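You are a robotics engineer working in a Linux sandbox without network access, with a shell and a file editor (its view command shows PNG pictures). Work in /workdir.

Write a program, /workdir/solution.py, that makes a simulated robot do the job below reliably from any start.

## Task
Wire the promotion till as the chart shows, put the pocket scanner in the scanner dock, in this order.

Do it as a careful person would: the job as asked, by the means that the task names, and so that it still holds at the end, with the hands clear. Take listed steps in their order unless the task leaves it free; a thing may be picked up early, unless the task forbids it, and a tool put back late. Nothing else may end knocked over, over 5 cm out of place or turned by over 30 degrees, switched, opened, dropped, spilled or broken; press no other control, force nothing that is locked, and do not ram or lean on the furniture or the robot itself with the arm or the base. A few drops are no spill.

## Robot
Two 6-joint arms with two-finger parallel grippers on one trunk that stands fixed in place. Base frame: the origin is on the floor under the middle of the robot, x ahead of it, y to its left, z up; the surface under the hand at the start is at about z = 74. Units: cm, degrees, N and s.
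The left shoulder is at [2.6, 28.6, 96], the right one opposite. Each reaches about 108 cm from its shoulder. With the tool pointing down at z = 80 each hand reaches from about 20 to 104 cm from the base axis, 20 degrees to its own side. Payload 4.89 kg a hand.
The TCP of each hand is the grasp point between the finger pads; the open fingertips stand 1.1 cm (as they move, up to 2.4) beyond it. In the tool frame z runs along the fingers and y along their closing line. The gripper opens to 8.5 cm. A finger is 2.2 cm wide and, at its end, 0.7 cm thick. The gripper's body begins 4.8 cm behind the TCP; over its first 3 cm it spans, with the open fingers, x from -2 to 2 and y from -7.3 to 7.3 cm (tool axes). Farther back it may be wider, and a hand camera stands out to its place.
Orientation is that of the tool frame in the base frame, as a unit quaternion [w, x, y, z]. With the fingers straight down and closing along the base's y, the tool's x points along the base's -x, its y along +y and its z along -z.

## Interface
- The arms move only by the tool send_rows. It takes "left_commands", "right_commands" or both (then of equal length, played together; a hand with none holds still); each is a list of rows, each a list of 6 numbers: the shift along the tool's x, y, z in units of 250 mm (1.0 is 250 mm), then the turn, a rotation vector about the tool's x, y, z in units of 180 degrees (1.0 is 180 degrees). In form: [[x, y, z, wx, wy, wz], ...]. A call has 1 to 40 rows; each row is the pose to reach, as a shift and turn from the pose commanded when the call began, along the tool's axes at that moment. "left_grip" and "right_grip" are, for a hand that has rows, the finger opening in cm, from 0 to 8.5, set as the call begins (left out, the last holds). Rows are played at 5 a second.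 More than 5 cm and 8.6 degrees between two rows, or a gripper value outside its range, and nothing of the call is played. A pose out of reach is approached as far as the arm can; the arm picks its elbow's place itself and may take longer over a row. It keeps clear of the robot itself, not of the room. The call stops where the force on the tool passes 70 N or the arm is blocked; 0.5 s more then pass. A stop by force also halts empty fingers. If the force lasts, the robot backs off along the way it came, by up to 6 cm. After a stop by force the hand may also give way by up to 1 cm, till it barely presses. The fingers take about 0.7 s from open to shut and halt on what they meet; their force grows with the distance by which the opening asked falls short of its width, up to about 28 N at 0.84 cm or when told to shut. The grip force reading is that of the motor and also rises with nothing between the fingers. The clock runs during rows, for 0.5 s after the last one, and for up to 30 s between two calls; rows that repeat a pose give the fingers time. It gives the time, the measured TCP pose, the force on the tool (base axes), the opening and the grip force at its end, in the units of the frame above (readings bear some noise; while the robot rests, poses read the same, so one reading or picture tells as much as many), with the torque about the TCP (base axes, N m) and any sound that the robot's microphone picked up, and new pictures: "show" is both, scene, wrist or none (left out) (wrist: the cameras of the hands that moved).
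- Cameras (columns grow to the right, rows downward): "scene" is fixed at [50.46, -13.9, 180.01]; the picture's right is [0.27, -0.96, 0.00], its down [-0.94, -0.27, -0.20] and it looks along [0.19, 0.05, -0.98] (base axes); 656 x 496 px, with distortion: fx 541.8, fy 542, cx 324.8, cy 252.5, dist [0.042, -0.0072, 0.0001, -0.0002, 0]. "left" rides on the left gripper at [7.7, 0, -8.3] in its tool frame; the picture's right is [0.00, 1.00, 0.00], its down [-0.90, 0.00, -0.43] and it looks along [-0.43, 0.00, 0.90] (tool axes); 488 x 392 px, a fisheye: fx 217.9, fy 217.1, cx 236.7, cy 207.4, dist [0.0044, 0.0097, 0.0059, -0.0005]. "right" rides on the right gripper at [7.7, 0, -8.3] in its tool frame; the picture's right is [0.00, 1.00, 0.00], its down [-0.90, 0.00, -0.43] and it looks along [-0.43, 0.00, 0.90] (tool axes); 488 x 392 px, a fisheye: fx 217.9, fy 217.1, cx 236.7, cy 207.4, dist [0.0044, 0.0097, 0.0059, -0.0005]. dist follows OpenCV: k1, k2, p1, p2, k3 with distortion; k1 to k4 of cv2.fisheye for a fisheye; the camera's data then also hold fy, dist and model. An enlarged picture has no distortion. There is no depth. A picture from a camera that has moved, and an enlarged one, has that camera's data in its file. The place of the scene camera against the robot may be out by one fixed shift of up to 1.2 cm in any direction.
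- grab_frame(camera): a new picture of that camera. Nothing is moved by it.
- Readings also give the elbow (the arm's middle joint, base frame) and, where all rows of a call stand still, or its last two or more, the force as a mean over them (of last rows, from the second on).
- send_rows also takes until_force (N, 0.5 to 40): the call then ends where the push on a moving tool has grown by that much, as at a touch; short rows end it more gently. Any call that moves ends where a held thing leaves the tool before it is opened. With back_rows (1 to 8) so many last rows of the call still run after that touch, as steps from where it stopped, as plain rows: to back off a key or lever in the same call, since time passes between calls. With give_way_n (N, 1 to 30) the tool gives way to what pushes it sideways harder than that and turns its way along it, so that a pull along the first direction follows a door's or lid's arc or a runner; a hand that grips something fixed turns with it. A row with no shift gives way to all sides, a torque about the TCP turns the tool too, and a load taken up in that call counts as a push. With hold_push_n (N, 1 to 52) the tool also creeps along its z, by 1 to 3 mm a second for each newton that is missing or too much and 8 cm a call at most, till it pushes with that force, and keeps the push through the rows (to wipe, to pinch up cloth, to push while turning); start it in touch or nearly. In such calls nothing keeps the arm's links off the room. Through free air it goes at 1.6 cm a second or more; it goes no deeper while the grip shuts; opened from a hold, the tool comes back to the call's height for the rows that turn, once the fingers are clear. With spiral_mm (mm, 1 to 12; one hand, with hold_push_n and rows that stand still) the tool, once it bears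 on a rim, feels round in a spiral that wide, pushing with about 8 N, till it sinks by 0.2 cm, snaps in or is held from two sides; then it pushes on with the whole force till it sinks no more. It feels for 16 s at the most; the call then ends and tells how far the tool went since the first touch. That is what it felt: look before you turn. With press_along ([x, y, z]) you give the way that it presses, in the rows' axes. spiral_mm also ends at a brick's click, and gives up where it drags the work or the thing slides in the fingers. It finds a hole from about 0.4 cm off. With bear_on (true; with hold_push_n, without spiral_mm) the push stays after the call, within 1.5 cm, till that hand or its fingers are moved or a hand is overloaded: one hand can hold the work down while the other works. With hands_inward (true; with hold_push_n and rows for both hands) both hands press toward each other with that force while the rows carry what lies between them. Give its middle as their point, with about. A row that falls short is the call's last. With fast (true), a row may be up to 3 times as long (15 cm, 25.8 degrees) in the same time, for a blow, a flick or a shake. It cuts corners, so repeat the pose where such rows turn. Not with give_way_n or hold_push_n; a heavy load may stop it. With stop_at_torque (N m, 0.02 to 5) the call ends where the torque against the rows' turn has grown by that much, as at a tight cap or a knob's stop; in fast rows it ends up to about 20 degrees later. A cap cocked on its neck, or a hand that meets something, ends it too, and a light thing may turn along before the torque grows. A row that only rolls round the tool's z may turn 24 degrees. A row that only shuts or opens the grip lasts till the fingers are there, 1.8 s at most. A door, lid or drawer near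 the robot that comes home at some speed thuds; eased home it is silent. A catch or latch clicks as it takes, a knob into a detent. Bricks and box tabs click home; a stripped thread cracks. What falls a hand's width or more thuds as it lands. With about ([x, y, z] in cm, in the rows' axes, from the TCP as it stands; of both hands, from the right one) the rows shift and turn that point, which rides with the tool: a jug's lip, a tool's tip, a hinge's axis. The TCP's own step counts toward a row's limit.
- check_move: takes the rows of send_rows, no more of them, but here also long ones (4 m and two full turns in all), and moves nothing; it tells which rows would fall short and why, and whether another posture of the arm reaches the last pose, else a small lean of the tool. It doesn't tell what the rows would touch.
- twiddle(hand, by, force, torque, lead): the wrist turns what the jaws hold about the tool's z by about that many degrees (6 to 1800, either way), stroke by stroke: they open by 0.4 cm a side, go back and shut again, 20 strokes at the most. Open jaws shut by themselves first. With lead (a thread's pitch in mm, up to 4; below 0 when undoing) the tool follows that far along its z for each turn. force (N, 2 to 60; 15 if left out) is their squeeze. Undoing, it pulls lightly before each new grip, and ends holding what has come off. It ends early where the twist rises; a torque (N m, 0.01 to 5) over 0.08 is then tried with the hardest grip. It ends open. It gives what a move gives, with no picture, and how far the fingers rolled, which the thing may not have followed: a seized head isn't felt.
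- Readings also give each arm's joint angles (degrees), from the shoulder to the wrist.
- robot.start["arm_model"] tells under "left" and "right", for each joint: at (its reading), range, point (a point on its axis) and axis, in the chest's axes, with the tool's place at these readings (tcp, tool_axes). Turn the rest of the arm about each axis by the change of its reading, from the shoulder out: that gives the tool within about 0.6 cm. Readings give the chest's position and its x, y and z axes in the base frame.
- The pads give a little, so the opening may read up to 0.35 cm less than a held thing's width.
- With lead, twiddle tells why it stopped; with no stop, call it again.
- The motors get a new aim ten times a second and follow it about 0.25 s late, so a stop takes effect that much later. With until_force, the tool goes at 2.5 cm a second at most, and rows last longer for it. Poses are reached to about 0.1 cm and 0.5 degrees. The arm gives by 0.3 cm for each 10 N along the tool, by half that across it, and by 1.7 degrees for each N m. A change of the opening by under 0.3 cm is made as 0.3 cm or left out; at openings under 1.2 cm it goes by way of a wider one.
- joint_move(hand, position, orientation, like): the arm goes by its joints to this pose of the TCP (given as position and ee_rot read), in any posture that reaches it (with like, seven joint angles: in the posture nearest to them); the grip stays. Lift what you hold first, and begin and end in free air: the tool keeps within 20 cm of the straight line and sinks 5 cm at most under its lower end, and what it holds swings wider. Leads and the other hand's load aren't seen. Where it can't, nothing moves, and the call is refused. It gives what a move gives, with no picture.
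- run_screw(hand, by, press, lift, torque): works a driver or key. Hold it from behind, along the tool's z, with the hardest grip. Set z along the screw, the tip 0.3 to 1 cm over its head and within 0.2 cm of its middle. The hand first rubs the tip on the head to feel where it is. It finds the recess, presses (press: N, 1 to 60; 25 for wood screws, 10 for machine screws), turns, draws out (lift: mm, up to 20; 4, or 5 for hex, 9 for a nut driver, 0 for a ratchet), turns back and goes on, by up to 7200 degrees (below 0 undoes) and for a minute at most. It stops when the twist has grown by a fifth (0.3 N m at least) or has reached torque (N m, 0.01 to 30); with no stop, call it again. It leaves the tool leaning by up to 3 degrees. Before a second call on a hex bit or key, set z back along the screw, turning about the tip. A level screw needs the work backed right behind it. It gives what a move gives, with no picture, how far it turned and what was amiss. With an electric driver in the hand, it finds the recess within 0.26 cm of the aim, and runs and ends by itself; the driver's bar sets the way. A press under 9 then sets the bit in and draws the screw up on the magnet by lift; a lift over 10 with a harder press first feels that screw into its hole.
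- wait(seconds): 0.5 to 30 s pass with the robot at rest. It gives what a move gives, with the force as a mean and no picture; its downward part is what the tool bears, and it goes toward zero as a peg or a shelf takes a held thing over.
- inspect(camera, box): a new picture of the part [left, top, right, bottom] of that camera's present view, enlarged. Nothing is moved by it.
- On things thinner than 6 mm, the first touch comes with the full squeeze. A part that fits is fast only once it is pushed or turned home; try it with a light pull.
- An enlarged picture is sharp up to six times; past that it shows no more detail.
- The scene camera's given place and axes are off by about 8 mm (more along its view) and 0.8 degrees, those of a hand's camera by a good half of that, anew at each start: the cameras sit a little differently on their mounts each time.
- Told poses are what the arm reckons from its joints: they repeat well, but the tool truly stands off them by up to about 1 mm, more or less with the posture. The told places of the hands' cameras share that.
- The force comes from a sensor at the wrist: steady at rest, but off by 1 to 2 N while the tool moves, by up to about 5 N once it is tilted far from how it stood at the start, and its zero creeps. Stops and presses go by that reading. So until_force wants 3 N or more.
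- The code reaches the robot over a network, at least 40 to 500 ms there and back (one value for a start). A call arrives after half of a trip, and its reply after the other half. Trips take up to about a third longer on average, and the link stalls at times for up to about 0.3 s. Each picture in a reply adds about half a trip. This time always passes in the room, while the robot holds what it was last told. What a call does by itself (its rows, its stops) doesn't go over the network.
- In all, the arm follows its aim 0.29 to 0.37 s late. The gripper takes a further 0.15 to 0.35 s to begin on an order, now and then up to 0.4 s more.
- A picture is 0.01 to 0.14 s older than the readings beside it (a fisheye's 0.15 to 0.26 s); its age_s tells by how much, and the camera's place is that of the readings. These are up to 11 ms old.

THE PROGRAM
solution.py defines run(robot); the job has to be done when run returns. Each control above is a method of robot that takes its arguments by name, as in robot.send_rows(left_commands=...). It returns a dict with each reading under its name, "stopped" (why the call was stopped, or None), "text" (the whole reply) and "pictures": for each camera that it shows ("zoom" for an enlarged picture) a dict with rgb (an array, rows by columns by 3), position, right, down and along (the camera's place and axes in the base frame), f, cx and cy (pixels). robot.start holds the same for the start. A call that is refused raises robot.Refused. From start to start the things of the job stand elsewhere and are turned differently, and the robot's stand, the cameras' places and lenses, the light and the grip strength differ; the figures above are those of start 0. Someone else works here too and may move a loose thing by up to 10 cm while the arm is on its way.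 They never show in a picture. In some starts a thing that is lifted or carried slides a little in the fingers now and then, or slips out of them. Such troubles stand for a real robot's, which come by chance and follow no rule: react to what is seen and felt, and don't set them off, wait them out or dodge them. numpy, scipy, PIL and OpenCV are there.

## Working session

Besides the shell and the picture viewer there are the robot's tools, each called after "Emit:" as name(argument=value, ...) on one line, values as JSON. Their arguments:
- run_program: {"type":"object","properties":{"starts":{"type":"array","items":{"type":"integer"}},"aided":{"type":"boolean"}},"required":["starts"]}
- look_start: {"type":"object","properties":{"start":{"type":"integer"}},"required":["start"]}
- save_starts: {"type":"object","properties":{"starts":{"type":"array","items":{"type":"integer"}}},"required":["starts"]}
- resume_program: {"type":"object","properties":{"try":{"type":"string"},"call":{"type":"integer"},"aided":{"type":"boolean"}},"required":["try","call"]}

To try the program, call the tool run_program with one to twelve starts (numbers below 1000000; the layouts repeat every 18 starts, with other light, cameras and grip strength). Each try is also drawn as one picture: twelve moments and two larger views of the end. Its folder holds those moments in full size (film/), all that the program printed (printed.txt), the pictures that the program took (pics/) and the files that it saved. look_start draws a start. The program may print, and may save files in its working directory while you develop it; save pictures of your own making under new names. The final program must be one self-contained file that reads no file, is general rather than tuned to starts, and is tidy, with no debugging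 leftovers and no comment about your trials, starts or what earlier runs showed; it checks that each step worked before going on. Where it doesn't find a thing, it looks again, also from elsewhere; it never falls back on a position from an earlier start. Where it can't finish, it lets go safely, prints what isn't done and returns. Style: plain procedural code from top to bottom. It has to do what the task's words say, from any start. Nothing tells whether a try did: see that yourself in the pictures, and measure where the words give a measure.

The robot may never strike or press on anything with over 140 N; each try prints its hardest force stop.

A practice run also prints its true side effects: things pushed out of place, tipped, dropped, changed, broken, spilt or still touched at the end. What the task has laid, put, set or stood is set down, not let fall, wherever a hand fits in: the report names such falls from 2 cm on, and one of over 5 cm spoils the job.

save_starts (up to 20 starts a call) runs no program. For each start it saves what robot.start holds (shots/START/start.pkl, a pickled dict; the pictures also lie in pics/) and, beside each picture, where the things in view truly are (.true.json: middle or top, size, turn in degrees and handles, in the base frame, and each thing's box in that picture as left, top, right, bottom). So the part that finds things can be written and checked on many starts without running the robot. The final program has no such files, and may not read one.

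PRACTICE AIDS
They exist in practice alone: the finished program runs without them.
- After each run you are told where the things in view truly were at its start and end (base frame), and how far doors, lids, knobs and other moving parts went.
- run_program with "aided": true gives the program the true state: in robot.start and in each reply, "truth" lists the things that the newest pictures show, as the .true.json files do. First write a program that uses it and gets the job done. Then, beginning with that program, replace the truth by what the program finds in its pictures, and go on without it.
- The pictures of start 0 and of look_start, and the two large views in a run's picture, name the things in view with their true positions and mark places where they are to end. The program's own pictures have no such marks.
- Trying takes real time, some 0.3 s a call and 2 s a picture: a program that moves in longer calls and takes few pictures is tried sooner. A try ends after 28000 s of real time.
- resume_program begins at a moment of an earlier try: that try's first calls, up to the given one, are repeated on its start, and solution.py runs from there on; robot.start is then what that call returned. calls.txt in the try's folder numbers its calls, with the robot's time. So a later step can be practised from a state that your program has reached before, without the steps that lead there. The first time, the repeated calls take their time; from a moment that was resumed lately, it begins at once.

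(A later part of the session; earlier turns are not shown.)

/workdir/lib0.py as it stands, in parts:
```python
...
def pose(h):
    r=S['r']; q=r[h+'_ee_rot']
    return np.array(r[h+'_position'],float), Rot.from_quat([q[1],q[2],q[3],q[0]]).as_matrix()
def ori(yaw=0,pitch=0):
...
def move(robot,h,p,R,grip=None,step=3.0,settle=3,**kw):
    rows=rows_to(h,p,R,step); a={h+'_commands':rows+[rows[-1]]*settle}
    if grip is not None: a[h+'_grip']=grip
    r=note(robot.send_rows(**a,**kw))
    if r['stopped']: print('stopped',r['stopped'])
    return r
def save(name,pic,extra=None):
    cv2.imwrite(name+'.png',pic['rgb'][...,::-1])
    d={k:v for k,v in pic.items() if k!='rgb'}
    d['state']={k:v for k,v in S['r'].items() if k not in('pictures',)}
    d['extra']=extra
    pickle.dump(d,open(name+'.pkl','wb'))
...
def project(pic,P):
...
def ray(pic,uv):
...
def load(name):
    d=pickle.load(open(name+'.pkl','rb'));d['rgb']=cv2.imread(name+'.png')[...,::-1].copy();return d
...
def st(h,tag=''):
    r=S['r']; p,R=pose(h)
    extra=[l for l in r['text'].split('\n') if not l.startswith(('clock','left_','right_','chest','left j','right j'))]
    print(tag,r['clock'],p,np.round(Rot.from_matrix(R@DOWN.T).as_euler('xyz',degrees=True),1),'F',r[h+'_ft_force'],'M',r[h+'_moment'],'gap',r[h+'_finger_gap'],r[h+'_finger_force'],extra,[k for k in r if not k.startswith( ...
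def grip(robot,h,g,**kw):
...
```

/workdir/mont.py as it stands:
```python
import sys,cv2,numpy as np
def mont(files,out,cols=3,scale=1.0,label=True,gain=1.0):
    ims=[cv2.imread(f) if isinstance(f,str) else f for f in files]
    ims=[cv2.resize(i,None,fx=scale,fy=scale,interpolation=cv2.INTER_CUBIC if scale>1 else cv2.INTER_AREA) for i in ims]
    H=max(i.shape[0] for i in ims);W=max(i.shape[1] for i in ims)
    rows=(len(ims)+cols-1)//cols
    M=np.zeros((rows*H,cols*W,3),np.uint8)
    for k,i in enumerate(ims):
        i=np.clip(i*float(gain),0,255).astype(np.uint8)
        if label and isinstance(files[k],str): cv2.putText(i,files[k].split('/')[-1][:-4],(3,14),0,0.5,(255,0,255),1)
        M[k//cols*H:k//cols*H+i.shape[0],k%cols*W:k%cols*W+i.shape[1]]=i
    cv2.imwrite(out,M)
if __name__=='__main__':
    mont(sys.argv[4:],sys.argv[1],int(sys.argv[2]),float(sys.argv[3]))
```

View /workdir/v/a.png

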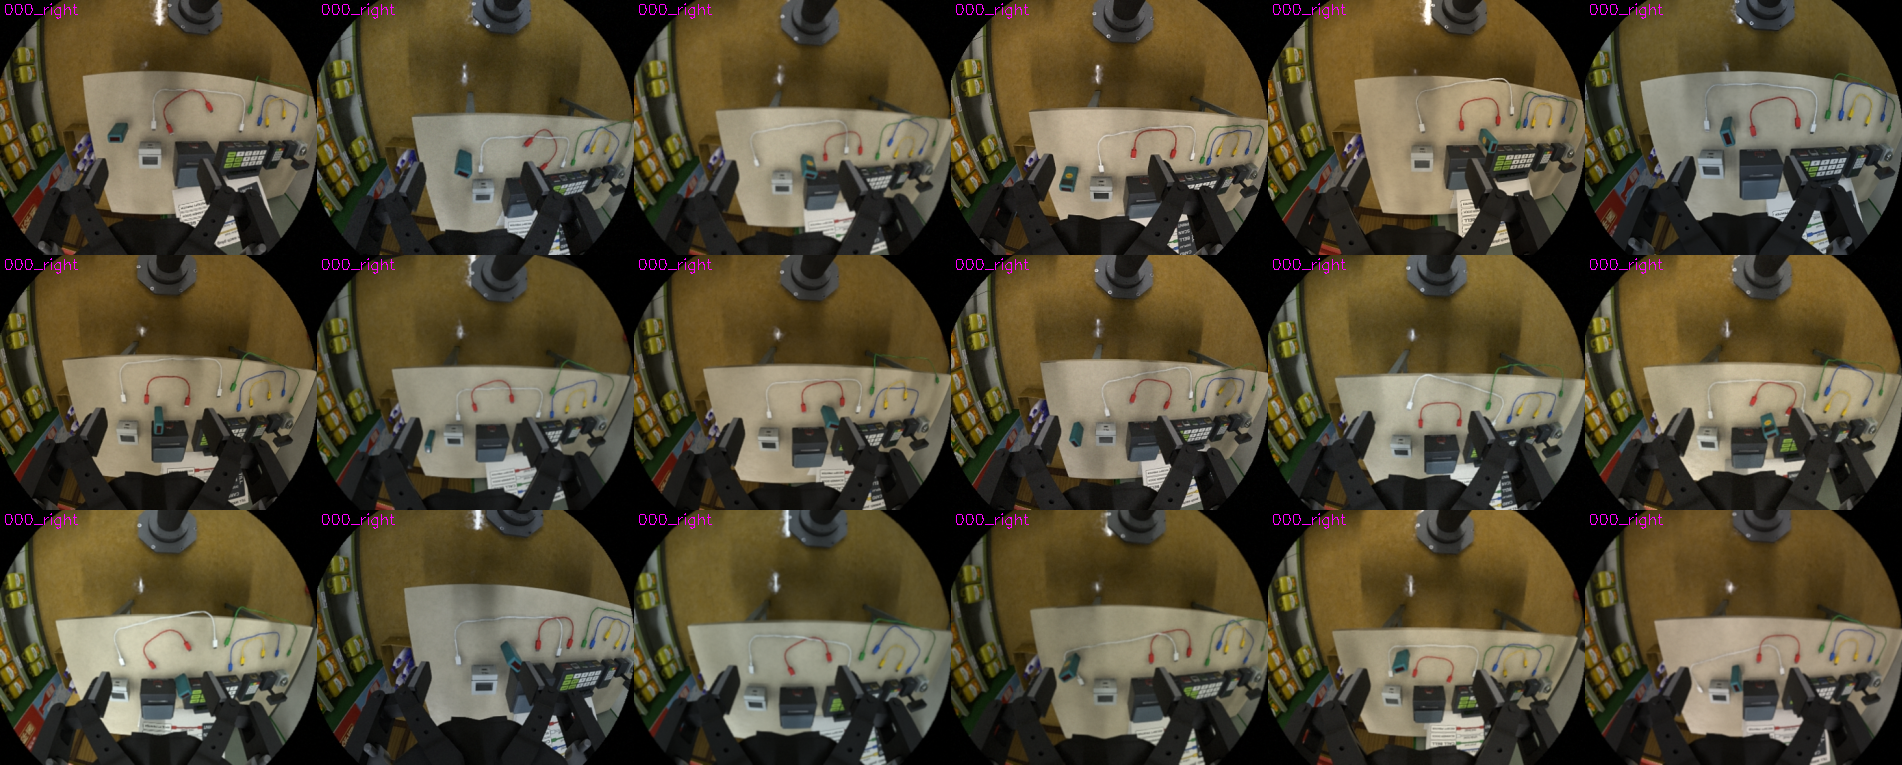

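```bash
cd /workdir; cat > p1.py <<'EOF'
import cv2
import numpy as np
from scipy.ndimage import gaussian_filter1d, maximum_filter
from scipy.optimize import least_squares
from scipy.spatial.transform import Rotation
from lib0 import project, ray, camR
COUNTER_Z=74.0; SOCKET_Z=77.0
FRAME=(1.45,1.1); BAND=0.2
def sample(picture,image,points):
    uv=project(picture,points).astype(np.float32)
    return cv2.remap(image,uv[...,0],uv[...,1],cv2.INTER_LINEAR)
def tint_of(picture):
    x,y=np.meshgrid(np.arange(64,79,.25),picture['position'][1]+np.arange(-12,12,.25))
    c=sample(picture,picture['rgb'].astype(np.float32),np.stack([x,y,0*x+COUNTER_Z],-1)).reshape(-1,3)
    c=c[c.sum(1)>30]
    return np.median(c,0)
def strength(rgb,colour):
    r,g,b=rgb[...,0],rgb[...,1],rgb[...,2]
    return {'yellow':np.minimum(r,g)-b,'blue':b-np.maximum(r,g),'green':g-np.maximum(r,b),'red':r-np.maximum(g,b),'white':rgb.min(-1),'teal':np.minimum(g,b)-r}[colour]
def frame_kernels(cell):
    fine=cell/4
    n=int(np.ceil((FRAME[0]+BAND)/cell)),int(np.ceil((FRAME[1]+BAND)/cell))
    y,z=np.meshgrid(*[(np.arange(8*k+4)-4*k-1.5)*fine for k in n])
    out=np.maximum(abs(y)-FRAME[0],abs(z)-FRAME[1])+BAND/2
    band,ring=[cv2.resize((abs(out)<w).astype(np.float32),None,fx=.25,fy=.25,interpolation=cv2.INTER_AREA) for w in (BAND/2,1.5*BAND)]
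    ring/=ring.sum()
    k=(band-(band*ring).sum()); k=k/np.sqrt((k*k*ring).sum())*ring
    return k,ring
def frame_match(flat,cell,floor):
    k,ring=frame_kernels(cell)
    cov=cv2.filter2D(flat,-1,k); var=cv2.filter2D(flat*flat,-1,ring)-cv2.filter2D(flat,-1,ring)**2
    return cov/np.sqrt(np.maximum(var,0)+floor**2)
def survey(pics):
    xs=np.arange(70,105,.25); ys=np.arange(-65,85,.1); zs=SOCKET_Z+np.arange(-13,14)*.1
    out={}
    for colour in ('yellow','blue','green','white','red'):
        best=np.zeros((len(xs),len(ys)),np.float32)
        for p in pics:
            S=strength(p['rgb'].astype(np.float32)/p['tint'].astype(np.float32),colour)
            near=abs(ys-p['position'][1])<25
            y,z=np.meshgrid(ys[near],zs)
            for i,x in enumerate(xs):
                m=frame_match(sample(p,S,np.stack([0*y+x,y,z],-1)),.1,.02)[13]
                best[i,near]=np.maximum(best[i,near],m)
        pk=[]
        for _ in range(4):
            i,j=np.unravel_index(best.argmax(),best.shape); pk.append((xs[i],round(ys[j],1),round(float(best[i,j]),2))); best[:,abs(ys-ys[j])<3]=0
        out[colour]=pk
    return out
if __name__=='__main__':
    from lib0 import load
    import time
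    for s in (1,4,7,12,15,17):
        pics=[load(f'runs/007_start{s}/sv{y}z') for y in (-38,-20,-2,12,32,52)]
        for p in pics: p['tint']=tint_of(p)
        t=time.time();o=survey(pics); print(s,time.time()-t,[p['tint'].round().tolist() for p in pics])
        for c,v in o.items(): print('  ',c,np.array(v).tolist())
EOF
python3 p1.py
```

```text
1 25.119598865509033 [[88.0, 86.0, 78.0], [99.0, 99.0, 90.0], [83.0, 82.0, 73.0], [88.0, 86.0, 73.0], [81.0, 79.0, 66.0], [86.0, 84.0, 72.0]]
   yellow [[90.25, 26.7, 0.73], [90.25, 37.6, 0.7], [90.25, 59.0, 0.55], [92.0, 14.3, 0.39]]
   blue [[90.25, 48.7, 0.77], [90.25, 22.2, 0.75], [91.25, 13.7, 0.74], [102.25, -45.0, 0.3]]
   green [[90.25, 59.0, 0.74], [91.25, 17.9, 0.72], [90.75, 26.3, 0.53], [90.75, 37.4, 0.52]]
   white [[91.25, 13.7, 0.87], [91.25, 17.9, 0.73], [91.25, 9.5, 0.72], [90.25, 26.3, 0.7]]
   red [[91.25, 9.5, 0.8], [91.25, -4.5, 0.78], [90.25, 37.6, 0.58], [90.25, 26.7, 0.57]]
4 24.609659433364868 [[100.0, 89.0, 69.0], [111.0, 99.0, 77.0], [104.0, 92.0, 71.0], [85.0, 77.0, 61.0], [110.0, 100.0, 79.0], [93.0, 85.0, 67.0]]
   yellow [[81.75, 27.6, 0.82], [81.5, 49.1, 0.81], [81.25, 16.7, 0.78], [82.0, 3.6, 0.43]]
   blue [[81.5, 4.0, 0.85], [81.5, 12.3, 0.83], [81.25, 38.8, 0.81], [92.25, 7.9, 0.46]]
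   green [[81.5, 49.1, 0.87], [80.0, 7.4, 0.8], [82.0, 4.1, 0.42], [81.75, 16.2, 0.41]]
   white [[80.0, 3.3, 0.93], [81.75, 27.6, 0.84], [80.0, 7.4, 0.79], [81.25, 16.7, 0.78]]
   red [[80.0, -0.8, 0.82], [79.75, -14.6, 0.74], [81.75, 27.6, 0.58], [81.25, 16.7, 0.56]]
7 24.19113802909851 [[81.0, 79.0, 67.0], [86.0, 84.0, 73.0], [82.0, 80.0, 68.0], [77.0, 76.0, 67.0], [77.0, 77.0, 66.0], [81.0, 80.0, 70.0]]
   yellow [[80.5, 27.4, 0.89], [80.25, 16.4, 0.82], [80.5, 48.9, 0.78], [80.75, 3.8, 0.4]]
   blue [[80.25, 38.5, 0.88], [81.0, 12.1, 0.78], [80.25, 3.8, 0.78], [94.0, 16.1, 0.4]]
   green [[80.5, 48.9, 0.88], [80.25, 7.9, 0.78], [80.75, 27.2, 0.48], [79.75, 16.5, 0.46]]
   white [[80.25, 3.8, 0.91], [80.5, 27.4, 0.86], [80.25, 16.4, 0.77], [80.25, -0.4, 0.7]]
   red [[80.25, -0.4, 0.86], [81.0, -14.7, 0.83], [80.5, 27.4, 0.74], [80.25, 16.4, 0.69]]
12 24.657630920410156 [[100.0, 98.0, 83.0], [108.0, 106.0, 91.0], [106.0, 103.0, 87.0], [85.0, 80.0, 66.0], [79.0, 74.0, 59.0], [76.0, 72.0, 58.0]]
   yellow [[80.0, 32.2, 0.76], [80.25, 21.1, 0.74], [80.0, 53.7, 0.65], [82.0, 8.9, 0.45]]
   blue [[80.25, 43.1, 0.85], [81.5, 9.0, 0.81], [79.75, 17.4, 0.76], [90.25, 12.3, 0.43]]
   green [[80.0, 53.7, 0.75], [81.5, 13.2, 0.75], [82.0, 9.4, 0.43], [80.25, 21.0, 0.41]]
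   white [[81.5, 9.0, 0.92], [80.0, 32.2, 0.73], [81.5, -24.3, 0.65], [80.0, 21.4, 0.62]]
   red [[81.5, -9.3, 0.85], [81.5, 4.8, 0.81], [80.0, 32.2, 0.62], [80.25, 21.1, 0.58]]
15 24.32272434234619 [[99.0, 95.0, 77.0], [103.0, 98.0, 80.0], [99.0, 94.0, 76.0], [96.0, 90.0, 74.0], [95.0, 90.0, 68.0], [85.0, 82.0, 66.0]]
   yellow [[86.25, 31.8, 0.78], [85.75, 21.1, 0.76], [85.75, 53.6, 0.64], [86.5, 8.6, 0.46]]
   blue [[86.0, 8.4, 0.79], [85.75, 43.2, 0.78], [85.75, 17.1, 0.78], [91.75, 27.4, 0.37]]
   green [[85.75, 53.6, 0.75], [85.75, 12.9, 0.7], [85.5, 21.4, 0.54], [85.25, 31.9, 0.5]]
   white [[86.0, 8.4, 0.85], [86.25, 31.8, 0.82], [86.0, 21.0, 0.76], [86.0, -24.5, 0.66]]
   red [[86.0, 4.5, 0.79], [86.0, -9.7, 0.77], [86.25, 31.8, 0.68], [86.0, 21.0, 0.58]]
17 24.397083282470703 [[102.0, 92.0, 77.0], [110.0, 99.0, 84.0], [98.0, 88.0, 74.0], [92.0, 86.0, 73.0], [81.0, 76.0, 64.0], [84.0, 79.0, 67.0]]
   yellow [[90.75, 53.5, 0.76], [90.75, 20.7, 0.76], [91.0, 31.6, 0.74], [91.25, 8.4, 0.42]]
   blue [[90.75, 8.2, 0.82], [90.5, 16.7, 0.79], [90.5, 43.1, 0.79], [104.25, 11.9, 0.36]]
   green [[90.75, 53.5, 0.85], [91.0, 12.0, 0.7], [91.0, 32.1, 0.41], [91.25, 7.9, 0.41]]
   white [[90.75, 8.2, 0.9], [90.75, 20.7, 0.84], [91.0, 31.6, 0.81], [90.75, 3.9, 0.7]]
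   red [[90.75, 3.9, 0.78], [91.0, -10.5, 0.77], [90.75, 32.0, 0.49], [90.75, 20.7, 0.48]]
```

```bash
cd /workdir; cat > geo3.py <<'EOF'
from lib0 import *
from mont import mont
R='runs/007_start7/'
def tri(obs):
    A=np.zeros((3,3));b=np.zeros(3)
    for p,uv in obs:
        d=ray(p,uv);M=np.eye(3)-np.outer(d,d);A+=M;b+=M@p['position']
    return np.linalg.solve(A,b)
X=80.5;Y=7.95
B=[(0,13,-12,12,5.4),(9.5,12,-7,7,9),(0,12,15.9,23.1,5.4),(0,7,26.5,34.5,5.4),(4.5,7,25,36,16),(0,6.5,37.7,44.3,5.4),(0,14,-28.5,-16.5,8.5),(0,7.4,-41.1,-33.9,5.4),(3,6.2,-40,-35,6),(-22,40,-65,65,0)]
ims=[]
for n in ['sv-38z','sv-20z','sv12z','sv32z','top-38','top-10','top22','top45']:
    p=load(R+n); k=1 if 'z' in n else 1.25; im=cv2.resize(np.clip(p['rgb'][...,::-1]*(1.7 if 'z' in n else 1.2),0,255).astype(np.uint8),None,fx=k,fy=k)
    for x0,x1,y0,y1,h in B:
        C=np.array([[X+x,Y+y,74+z] for x in(x0,x1) for y in (y0,y1) for z in (0,h)])
        for i in range(8):
            for j in range(i):
                if bin(i^j).count('1')==1:
                    P=np.linspace(C[i],C[j],20)
                    if ((P-p['position'])@p['along']).min()>1: cv2.polylines(im,[((project(p,P)+.5)*k-.5).round().astype(np.int32)],False,(0,255,255),1)
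    ims.append(im[:488,60:548] if k>1 else im)
mont(ims,'v/a.png',4)
EOF
python3 geo3.py
```

```text
(no output)
```

View /workdir/v/a.png

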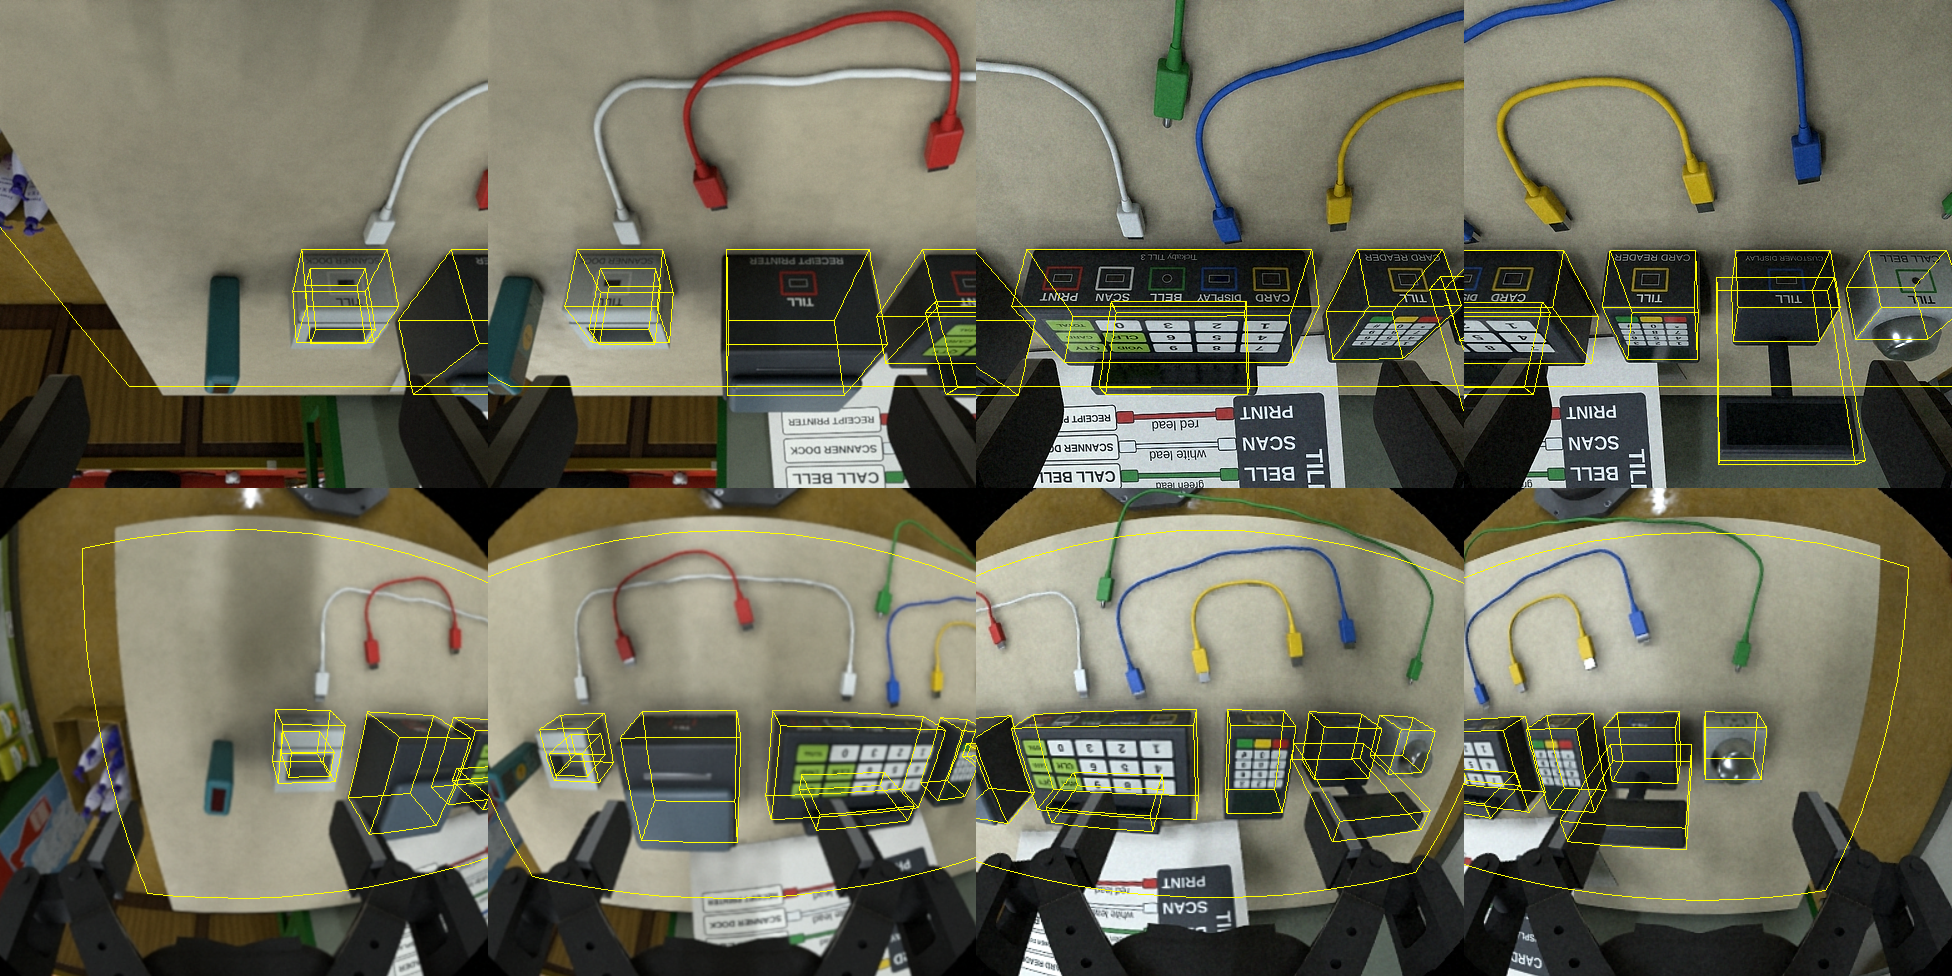

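```bash
cd /workdir; cat > main.py <<'EOF'
"""Wire the promotion till as its chart shows, then put the pocket scanner in its dock.

Everything is found with the two hand cameras. Lengths are in cm, angles in degrees and
forces in N. A pose is a pair (position, axes), the axes being the columns of a matrix.
A plug's and a socket's x axis points the way that the plug goes in.
"""
import itertools

import cv2
import numpy as np
from scipy.ndimage import gaussian_filter1d
from scipy.optimize import least_squares
from scipy.spatial.transform import Rotation

# The wiring chart: lead, socket on the till, device. Each socket is framed in its lead's colour.
CHART = (("yellow", "CARD", "card reader"),
         ("blue", "DISPLAY", "customer display"),
         ("green", "BELL", "call bell"),
         ("white", "SCAN", "scanner dock"),
         ("red", "PRINT", "receipt printer"))

COUNTER_Z = 74.0
SOCKET_Z = COUNTER_Z + 3.0
FRAME_HALF = np.array([1.45, 1.1])          # the coloured frame round a socket, outside
FRAME_BAND = 0.2
PLUG_HALF = np.array([1.4, 0.8, 0.6])       # a plug's body
PLUG_ROUNDING = 0.2
BOOT_LENGTH = 1.0                           # the sleeve between body and cable
PIN_LENGTH = {"yellow": 1.3, "blue": 0.9, "green": 1.0, "white": 0.9, "red": 0.9}
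ROUND_PIN = "green"                         # the one plug that goes in at any roll
SCANNER_HALF = np.array([1.4, 2.3, 5.0])
SCANNER_ROUNDING = 0.5
POCKET_FLOOR = np.array([4.6, 0.0, -0.4])   # from the dock's socket
POCKET_DEPTH = 3.4
# Housings, as boxes from their socket: from and to what depth, half width, height.
HOUSINGS = {"till": [(0, 13, 3.8, 6.0), (9, 13, 3.8, 10.0)],
            "card reader": [(0, 12, 3.7, 6.0)],
            "customer display": [(0, 7, 4.1, 5.5), (4, 7.5, 5.6, 16.5)],
            "call bell": [(0, 6.5, 3.4, 5.5), (0.6, 6, 2.7, 8.5)],
            "scanner dock": [(0, 7.6, 3.7, 6.1)],
            "receipt printer": [(0, 14, 6.1, 8.6), (3, 14, 5.5, 10.0)]}

CAMERA_PLACE = np.array([7.7, 0.0, -8.3])   # in the tool frame
CAMERA_AXES = np.array([[0, 1, 0], [-0.903, 0, -0.429], [-0.429, 0, 0.903]]).T
FINGER_REACH = 2.4                          # nearly shut fingertips, beyond the TCP
TOOL_DOWN = np.diag([-1.0, 1.0, -1.0])
TRAVEL_Z = 93.0
REST = {"left": (55.0, 45.0, 105.0), "right": (55.0, -45.0, 105.0)}
UP = np.array([0.0, 0.0, 1.0])
CORNERS = np.array(list(itertools.product((-1.0, 1.0), repeat=3)))


# ---------------------------------------------------------------- geometry

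def unit(vectors):
    return vectors / np.linalg.norm(vectors, axis=-1, keepdims=True)


def turn(x=0.0, y=0.0, z=0.0):
    """The rotation about x, then y, then z."""
    return Rotation.from_euler("xyz", (x, y, z), degrees=True).as_matrix()


def angles(axes):
    """Roll, pitch and yaw, as turn() takes them."""
    return Rotation.from_matrix(axes).as_euler("xyz", degrees=True)


def tool_axes(lean, yaw=0.0):
    """Fingers down and leaning forward by `lean`, the camera behind them."""
    return turn(0, -lean, yaw) @ TOOL_DOWN


def nudged(pose, change):
    """The pose shifted by change[:3] and turned by change[3:], along its own axes."""
    return pose[0] + pose[1] @ change[:3], pose[1] @ turn(*change[3:])


def seen_from(frame, pose):
    return (pose[0] - frame[0]) @ frame[1], frame[1].T @ pose[1]


def placed(frame, pose):
    return frame[0] + frame[1] @ pose[0], frame[1] @ pose[1]


def tool_for(goal, held):
    """The tool pose that brings a thing held at `held` to `goal`."""
    axes = goal[1] @ held[1].T
    return goal[0] - axes @ held[0], axes


def raised(pose, height):
    return pose[0] + height * UP, pose[1]


def solve(misfit, start, spread):
    """Least squares that forgives stray pixels; the unknowns are expected within `spread` of 0."""
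    def residuals(x):
        error = misfit(x)
        return np.concatenate([np.sign(error) * np.sqrt(np.log1p(error ** 2)), x / spread])
    return least_squares(residuals, start, x_scale=spread, max_nfev=25).x


# ---------------------------------------------------------------- moving

def tool_pose(job, hand):
    w, x, y, z = job["reply"][hand + "_ee_rot"]
    return (np.array(job["reply"][hand + "_position"], float),
            Rotation.from_quat((x, y, z, w)).as_matrix())


def finger_gap(job, hand):
    return job["reply"][hand + "_finger_gap"]


def row_to(job, hand, goal):
    shift, axes = seen_from(tool_pose(job, hand), goal)
    return np.concatenate([shift / 25, Rotation.from_matrix(axes).as_rotvec() / np.pi])


def send(job, hand, rows, opening=None, **options):
    options[hand + "_commands"] = np.asarray(rows, float).tolist()
    if opening is not None:
        options[hand + "_grip"] = float(opening)
    job["reply"] = job["robot"].send_rows(**options)
    return job["reply"]


def move(job, hand, goal, step=4.0, opening=None, **options):
    """Goes straight to the goal, `step` cm a row, and settles. True if it got there."""
    row = row_to(job, hand, goal)
    rows = max(np.linalg.norm(row[:3]) * 25 / step, np.linalg.norm(row[3:]) * 180 / min(7.5, 4 * step))
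    count = int(np.clip(np.ceil(rows), 1, 37))
    shares = np.minimum(np.arange(1, count + 4) / count, 1)
    reply = send(job, hand, np.outer(shares, row), opening, **options)
    return not reply["stopped"] and np.linalg.norm(tool_pose(job, hand)[0] - goal[0]) < 0.6


def move_exactly(job, hand, goal, step):
    """A move, with a second one to take out what the first has missed."""
    if not move(job, hand, goal, step):
        return False
    return np.linalg.norm(tool_pose(job, hand)[0] - goal[0]) < 0.06 or move(job, hand, goal, step)


def set_fingers(job, hand, opening):
    send(job, hand, np.zeros((3, 6)), opening)
    return finger_gap(job, hand)


def rise(job, hand, height=TRAVEL_Z):
    here = tool_pose(job, hand)
    if here[0][2] < height - 1:
        move(job, hand, raised(here, height - here[0][2]), 3.0)


def travel(job, hand, goal, opening=None):
    """Takes an empty hand over everything on the counter to the goal, the other one aside."""
    other = "left" if hand == "right" else "right"
    if abs(tool_pose(job, other)[0][1] - goal[0][1]) < 45:
        rest(job, other)
    rise(job, hand)
    above = raised(goal, max(0.0, TRAVEL_Z - goal[0][2]))
    if not move(job, hand, above, opening=opening):
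        return False
    return goal[0][2] >= TRAVEL_Z or move(job, hand, goal, 3.0)


def rest(job, hand):
    if np.linalg.norm(tool_pose(job, hand)[0] - REST[hand]) > 2:
        rise(job, hand)
        move(job, hand, (np.array(REST[hand]), tool_axes(10)))


def reachable(job, hand, goal):
    reply = job["robot"].check_move(**{hand + "_commands": [row_to(job, hand, goal).tolist()]})
    return "short" not in reply["text"]


def hand_for(position):
    return "left" if position[1] > 0 else "right"


def obstacles(job):
    """The housings, the plugs that are in and the scanner, each as (pose, half size)."""
    boxes = []
    for socket in job["sockets"]:
        for near, far, half_width, height in HOUSINGS[socket["device"]]:
            middle = np.array([(near + far) / 2, 0, height / 2 + COUNTER_Z - SOCKET_Z])
            boxes.append((placed(socket["pose"], (middle, np.eye(3))),
                          np.array([(far - near) / 2, half_width, height / 2])))
        if socket["wired"]:
            boxes.append((seat(socket, 0.5), PLUG_HALF + (0.5, 0, 0)))
    if job["scanner"] is not None:
        boxes.append((job["scanner"], SCANNER_HALF))
    return boxes


def clearance(boxes, tool, opening):
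    """The least distance between the gripper, with its camera and wrist, and the boxes."""
    side = opening / 2
    sections = [(0, 1.1, side + 0.7, FINGER_REACH), (0, 1.1, side + 1.0, 0.5), (0, 1.4, side + 1.8, -1.4),
                (0, 1.9, side + 3.2, -3.0), (0, 2.0, 6.6, -4.8), (0, 2.0, 7.0, -6.5), (0, 3.0, 6.8, -8.0),
                (0, 3.8, 4.0, -8.5), (0, 4.2, 4.2, -11.0), (0, 4.5, 4.5, -14.0), (0, 5.0, 5.0, -17.0),
                (7.5, 2.2, 2.2, -7.0), (7.5, 3.0, 2.2, -10.5)]
    across = np.linspace(-1, 1, 5)
    points = np.array([(x + a * half_x, b * half_y, z)
                       for x, half_x, half_y, z in sections for a in across for b in across])
    points = tool[0] + points @ tool[1].T
    least = np.inf
    for (centre, axes), half in boxes:
        outside = np.abs((points - centre) @ axes) - half
        distance = np.linalg.norm(np.maximum(outside, 0), axis=1) + np.minimum(outside.max(axis=1), 0)
        least = min(least, distance.min())
    return least


# ---------------------------------------------------------------- pictures

def project(picture, points):
    local = (np.asarray(points, float) - picture["pose"][0]) @ picture["pose"][1]
    if picture.get("model") == "fisheye":
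        radius = np.hypot(local[..., 0], local[..., 1]) + 1e-9
        angle = np.arctan2(radius, local[..., 2])
        scale = angle * np.polyval([*picture["dist"][::-1], 1], angle ** 2) / radius
    else:
        scale = 1 / np.maximum(local[..., 2], 1e-3)
    return (local[..., :2] * scale[..., None] * (picture["f"], picture.get("fy", picture["f"]))
            + (picture["cx"], picture["cy"]))


def sample(image, pixels):
    pixels = pixels.astype(np.float32)
    return cv2.remap(image, pixels[..., 0], pixels[..., 1], cv2.INTER_LINEAR)


def grid(xs, ys, z):
    x, y = np.meshgrid(xs, ys, indexing="ij")
    return np.stack([x, y, np.full_like(x, z)], axis=-1)


def develop(job, hand, picture):
    """Adds the camera's corrected pose, and the colours with the counter's tint taken out."""
    picture = dict(picture)
    told = (np.array(picture["position"], float),
            np.array([picture["right"], picture["down"], picture["along"]], float).T)
    picture["pose"] = nudged(told, job["mounting"][hand])
    rgb = picture["rgb"].astype(np.float32)
    if hand not in job["tint"]:
        x, y, _ = told[0]
        patch = grid(x + np.arange(12, 24, 0.25), y + np.arange(-10, 10, 0.25), COUNTER_Z)
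        tint = np.median(sample(rgb, project(picture, patch)), axis=(0, 1))
        job["tint"][hand] = tint / tint.mean()
    picture["colours"] = rgb / job["tint"][hand] / max(np.percentile(rgb.mean(axis=2), 75), 20)
    picture["colours"] = picture["colours"].astype(np.float32)
    return picture


def wide_view(job, hand):
    return develop(job, hand, job["robot"].grab_frame(camera=hand)["pictures"][hand])


def close_view(job, hand, point, radius):
    """An enlarged picture of what lies within `radius` of the point."""
    lens = dict(job["robot"].start["pictures"][hand])
    lens["pose"] = nudged(placed(tool_pose(job, hand), (CAMERA_PLACE, CAMERA_AXES)), job["mounting"][hand])
    height, width = lens["rgb"].shape[:2]
    reach = lens["f"] * np.arctan(radius / np.linalg.norm(point - lens["pose"][0]))
    centre = np.clip(project(lens, point), reach, (width - reach, height - reach))
    box = [int(value) for value in (*(centre - reach), *(centre + reach))]
    return develop(job, hand, job["robot"].inspect(camera=hand, box=box)["pictures"]["zoom"])


def aim(point, distance, lean, yaw=0.0):
    """The tool pose from which the camera sees the point at that distance, clear of the fingers."""
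    axes = tool_axes(lean, yaw)
    return point - axes @ (CAMERA_PLACE + distance * CAMERA_AXES[:, 2]), axes


def strength(colours, colour):
    """How much of a colour there is; the bare counter has none of any, lit or in shadow."""
    red, green, blue = np.moveaxis(colours, -1, 0)
    if colour == "yellow":
        return np.minimum(red, green) - blue
    if colour == "blue":
        return blue - np.maximum(red, green)
    if colour == "green":
        return green - np.maximum(red, blue)
    if colour == "red":
        return red - np.maximum(green, blue)
    if colour == "teal":
        return np.minimum(green, blue) - red - 0.5 * np.abs(blue - green)
    return blue - red


def likeness(picture, colour):
    """From 0 to 1: whether each pixel shows a thing of that colour, whatever its shading."""
    colours = cv2.GaussianBlur(picture["colours"], (0, 0), 0.7 if "model" in picture else 1.2)
    low, high = {"yellow": (0.07, 0.18), "blue": (0.10, 0.20), "green": (0.03, 0.10), "red": (0.10, 0.22),
                 "teal": (0.03, 0.07), "white": (0.015, 0.045)}[colour]
    share = strength(colours, colour) / (colours.sum(axis=2) + 0.15)
    like = np.clip((share - low) / (high - low), 0, 1)
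    if colour == "white":
        like *= np.clip((colours.min(axis=2) - 0.3) / 0.2, 0, 1) * np.clip((0.16 - share) / 0.04, 0, 1)
    return like.astype(np.float32)


def trace(picture, score, like, pose, edge, reach):
    """Looks across a model's edge points for where the score falls most steeply.

    Returns the points that were seen, the pixels where they were, and the edges' normals there.
    """
    points, outward, along = edge
    world = pose[0] + points @ pose[1].T
    pixels = project(picture, world)
    tangent = unit(project(picture, world + 0.01 * along @ pose[1].T) - pixels)
    normal = tangent[:, ::-1] * (1, -1)
    normal *= np.sign(np.sum(normal * (project(picture, world + 0.01 * outward @ pose[1].T) - pixels),
                             axis=1, keepdims=True))
    margin = 4
    span = max(3, int(reach * picture["f"] / np.linalg.norm(pose[0] - picture["pose"][0])))
    steps = np.arange(-span - margin, span + margin + 1)
    lines = [pixels[:, None] + steps[:, None] * normal[:, None] + k * tangent[:, None] for k in (-3, -1, 1, 3)]
    fall = -gaussian_filter1d(np.mean([sample(score, line) for line in lines], axis=0), 1.3, axis=1, order=1)
    merit = fall[:, margin:-margin]
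    if like is not None:
        inside = np.mean([sample(like, line) for line in lines], axis=0)
        merit = merit * (0.1 + inside[:, :-2 * margin]) * (1.1 - inside[:, 2 * margin:])
    rows, best = np.arange(len(points)), merit.argmax(axis=1) + margin
    for _ in range(2):
        best = np.clip(best + np.argmax([fall[rows, best + k] for k in (-1, 0, 1)], axis=0) - 1, 1, len(steps) - 2)
    before, peak, after = (fall[rows, best + k] for k in (-1, 0, 1))
    offset = steps[best] + np.clip(0.5 * (after - before) / np.maximum(2 * peak - before - after, 1e-9), -1, 1)
    height, width = score.shape
    seen = ((peak > 0.2 * np.percentile(peak, 75)) & (np.abs(offset) < span + 0.5)
            & np.all((pixels > span) & (pixels < (width - span, height - span)), axis=1))
    return points[seen], (pixels + offset[:, None] * normal)[seen], normal[seen]


def misfit(picture, pose, traced):
    """By how many pixels the traced edge points miss the model at that pose."""
    points, pixels, normal = traced
    return np.sum((project(picture, pose[0] + points @ pose[1].T) - pixels) * normal, axis=1)


def outline(half, rounding, eye):
    """Points on the silhouette of a rounded box seen from `eye`, in the box's own frame."""
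    corners = CORNERS * (half - rounding)
    view = unit(-eye)
    right = unit(np.cross(view, (0.3, 0.9, 0.1)))
    rays = corners - eye
    flat = np.stack([rays @ right, rays @ np.cross(view, right)], axis=1) / (rays @ view)[:, None]
    ring = corners[cv2.convexHull(np.float32(1000 * flat), returnPoints=False).ravel()]
    ends = np.roll(ring, -1, axis=0)
    normals = unit(np.cross(ring - eye, ends - eye))
    normals *= np.sign(np.sum(normals * ring, axis=1, keepdims=True))
    points, outward = [], []
    for start, end, normal, next_normal in zip(ring, ends, normals, np.roll(normals, -1, axis=0)):
        count = int(np.linalg.norm(end - start) / (half.max() / 14)) + 1
        points += [start + (end - start) * (k + 0.5) / count for k in range(count)] + [end, end]
        outward += [normal] * count + [unit(2 * normal + next_normal), unit(normal + 2 * next_normal)]
    outward = np.array(outward)
    points = np.array(points) + rounding * outward
    return points, outward, unit(np.cross(outward, points - eye))


def edges_of(colour, eye):
    """The scanner's silhouette, or a plug's without the stretch that its boot and cable cover."""
    if colour == "teal":
        return outline(SCANNER_HALF, SCANNER_ROUNDING, eye)
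    edge = outline(PLUG_HALF, PLUG_ROUNDING, eye)
    boot = np.outer(np.linspace(-PLUG_HALF[0], -PLUG_HALF[0] - 1.6, 12), (1, 0, 0))
    apart = np.linalg.norm(np.cross(unit(edge[0] - eye)[:, None], boot - eye), axis=2).min(axis=1)
    return tuple(part[apart > 0.44] for part in edge)


def fit_thing(pictures, colour, expected, spread, starts, reaches):
    """Fits the silhouette of a plug or the scanner to the pictures.

    Each start is a change to the expected pose; the edges are sought within each of the
    reaches in turn. Returns the best pose and the share of its outline that was confirmed.
    """
    images = [(strength(p["colours"], colour), likeness(p, colour)) for p in pictures]
    best_pose, best_share = expected, 0.0
    for start in starts:
        change = np.array(start, float)
        for reach in reaches:
            pose = nudged(expected, change)
            edges = [edges_of(colour, seen_from(pose, p["pose"])[0]) for p in pictures]
            traces = [trace(p, *image, pose, edge, reach) for p, image, edge in zip(pictures, images, edges)]
            pixel = max(1.0, 12 * reach)

            def errors(x):
                return np.concatenate([misfit(p, nudged(expected, x), t) for p, t in zip(pictures, traces)])
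            change = solve(lambda x: errors(x) / pixel, change, np.array(spread, float))
        share = np.sum(np.exp(-(errors(change) / 2.5) ** 2)) / sum(len(edge[0]) for edge in edges)
        if share > best_share:
            best_pose, best_share = nudged(expected, change), share
    return best_pose, best_share


# ---------------------------------------------------------------- sockets

def frame_matches(picture, xs, ys, zs):
    """How well a socket's frame matches at each x, y and z, and its contrast in colour there."""
    cell = ys[1] - ys[0]
    pad = np.ceil((FRAME_HALF + FRAME_BAND) / cell).astype(int)
    y, z = np.meshgrid(*[(np.arange(8 * k + 4) - 4 * k - 1.5) * cell / 4 for k in pad], indexing="ij")
    off_band = np.abs(np.maximum(np.abs(y) - FRAME_HALF[0], np.abs(z) - FRAME_HALF[1]) + FRAME_BAND / 2)
    band, window = (cv2.resize(np.float32(off_band < width), None, fx=0.25, fy=0.25, interpolation=cv2.INTER_AREA)
                    for width in (FRAME_BAND / 2, FRAME_BAND * 1.5))
    window /= window.sum()
    band -= np.sum(band * window)
    kernel = band * window / np.sqrt(np.sum(band ** 2 * window))
    y, z = np.meshgrid(ys[0] + cell * np.arange(-pad[0], len(ys) + pad[0]),
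                       zs[0] + cell * np.arange(-pad[1], len(zs) + pad[1]), indexing="ij")
    matches, contrasts = [], []
    for x in xs:
        flat = sample(picture["colours"], project(picture, np.stack([np.full_like(y, x), y, z], axis=-1)))
        contrast, mean, square = (cv2.filter2D(image, -1, k)[pad[0]:-pad[0], pad[1]:-pad[1]]
                                  for image, k in ((flat, kernel), (flat, window), (flat ** 2, window)))
        variance = np.maximum(square - mean ** 2, 0).sum(axis=2)
        matches.append(np.linalg.norm(contrast, axis=2) / np.sqrt(variance + 0.03 ** 2))
        contrasts.append(contrast)
    return np.array(matches), np.array(contrasts)


def frame_colour(contrast):
    contrast = unit(contrast)
    colour = max(("yellow", "blue", "green", "red"), key=lambda name: strength(contrast, name))
    if strength(contrast, colour) > 0.25:
        return colour
    return "white" if contrast.min() > 0.3 else None


def frames_in(picture):
    """The likely frames in a picture of the row of devices: (match, colour, position)."""
    xs = np.arange(70, 105, 0.35)
    ys = picture["pose"][0][1] + np.arange(-22, 22, 0.1)
    matches, contrasts = frame_matches(picture, xs, ys, [SOCKET_Z])
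    found = []
    while matches.max() > 0.45:
        i, j, _ = np.unravel_index(matches.argmax(), matches.shape)
        found.append((matches[i, j, 0], frame_colour(contrasts[i, j, 0]), np.array([xs[i], ys[j], SOCKET_Z])))
        matches[np.ix_(np.abs(xs - xs[i]) < 3, np.abs(ys - ys[j]) < 3)] = 0
    return found


def name_sockets(frames):
    """Sorts frames into the chart's ten sockets, or returns None if one is missing."""
    frames = sorted((frame for frame in frames if frame[1]), key=lambda frame: -frame[0])
    row_x = np.median([position[0] for _, _, position in frames[:12]] or [0])
    chosen = []
    for _, colour, position in frames:
        if abs(position[0] - row_x) < 2.5 and all(abs(position[1] - other[1]) > 2.8 for _, other in chosen):
            chosen.append((colour, position))
    pairs = [[position for name, position in chosen if name == colour][:2] for colour, _, _ in CHART]
    if min(map(len, pairs)) < 2:
        return None
    till_y = np.median([position[1] for pair in pairs for position in pair])
    sockets = []
    for (colour, label, device), pair in zip(CHART, pairs):
        on_till, on_device = sorted(pair, key=lambda position: abs(position[1] - till_y))
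        for name, housing, position in ((f"the till's {label} socket", "till", on_till),
                                        (f"the {device}", device, on_device)):
            sockets.append({"colour": colour, "name": name, "device": housing,
                            "pose": (position, np.eye(3)), "wired": False})
    return sockets


def find_sockets(job):
    """Looks along the row of devices, and again from other places till all sockets are seen."""
    frames = []
    for x, aside in ((62, 0), (68, 8), (58, -8)):
        for y in np.array([-2, -20, -38, 12, 32, 52]) + aside:
            hand = hand_for((x, y))
            if travel(job, hand, (np.array([x, y, TRAVEL_Z]), tool_axes(35)), opening=8.5):
                ahead = placed(tool_pose(job, hand), (CAMERA_PLACE + 30 * CAMERA_AXES[:, 2], np.eye(3)))[0]
                frames += frames_in(close_view(job, hand, ahead + 2 * UP, 14))
        job["sockets"] = name_sockets(frames) or []
        if job["sockets"]:
            return True
    return False


def frame_edges():
    """Points on the outer and inner edges of a frame's band, in the socket's own frame."""
    points, outward, along = [], [], []
    for axis, side, inset in itertools.product((0, 1), (-1, 1), (0, 1)):
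        normal, tangent = side * np.eye(3)[1 + axis], np.eye(3)[2 - axis]
        for distance in np.linspace(-1, 1, 14) * (FRAME_HALF[1 - axis] - 0.35):
            points.append(normal * (FRAME_HALF[axis] - inset * FRAME_BAND) + tangent * distance)
            outward.append(normal * (1 - 2 * inset))
            along.append(tangent)
    return np.array(points), np.array(outward), np.array(along)


def fit_frame(picture, socket):
    """The socket's pose and its traced frame in a close picture, or None if it isn't clear."""
    x, y, z = socket["pose"][0]
    xs, ys, zs = x + np.arange(-1.8, 1.9, 0.3), y + np.arange(-1.2, 1.2, 0.05), z + np.arange(-1.6, 1.6, 0.05)
    matches, contrasts = frame_matches(picture, xs, ys, zs)
    i, j, k = np.unravel_index(matches.argmax(), matches.shape)
    score = (picture["colours"] @ unit(contrasts[i, j, k])).astype(np.float32)
    expected, edge = (np.array([xs[i], ys[j], zs[k]]), np.eye(3)), frame_edges()
    change = np.zeros(6)
    for reach in (0.12, 0.08, 0.05):
        traced = trace(picture, score, None, nudged(expected, change), edge, reach)
        change = solve(lambda x: misfit(picture, nudged(expected, x), traced), change,
                       np.array([1, 1, 1, 0.1, 0.1, 2]))
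    pose = nudged(expected, change)
    if np.sum(np.abs(misfit(picture, pose, traced)) < 1.5) < 0.55 * len(edge[0]):
        return None
    return pose, traced


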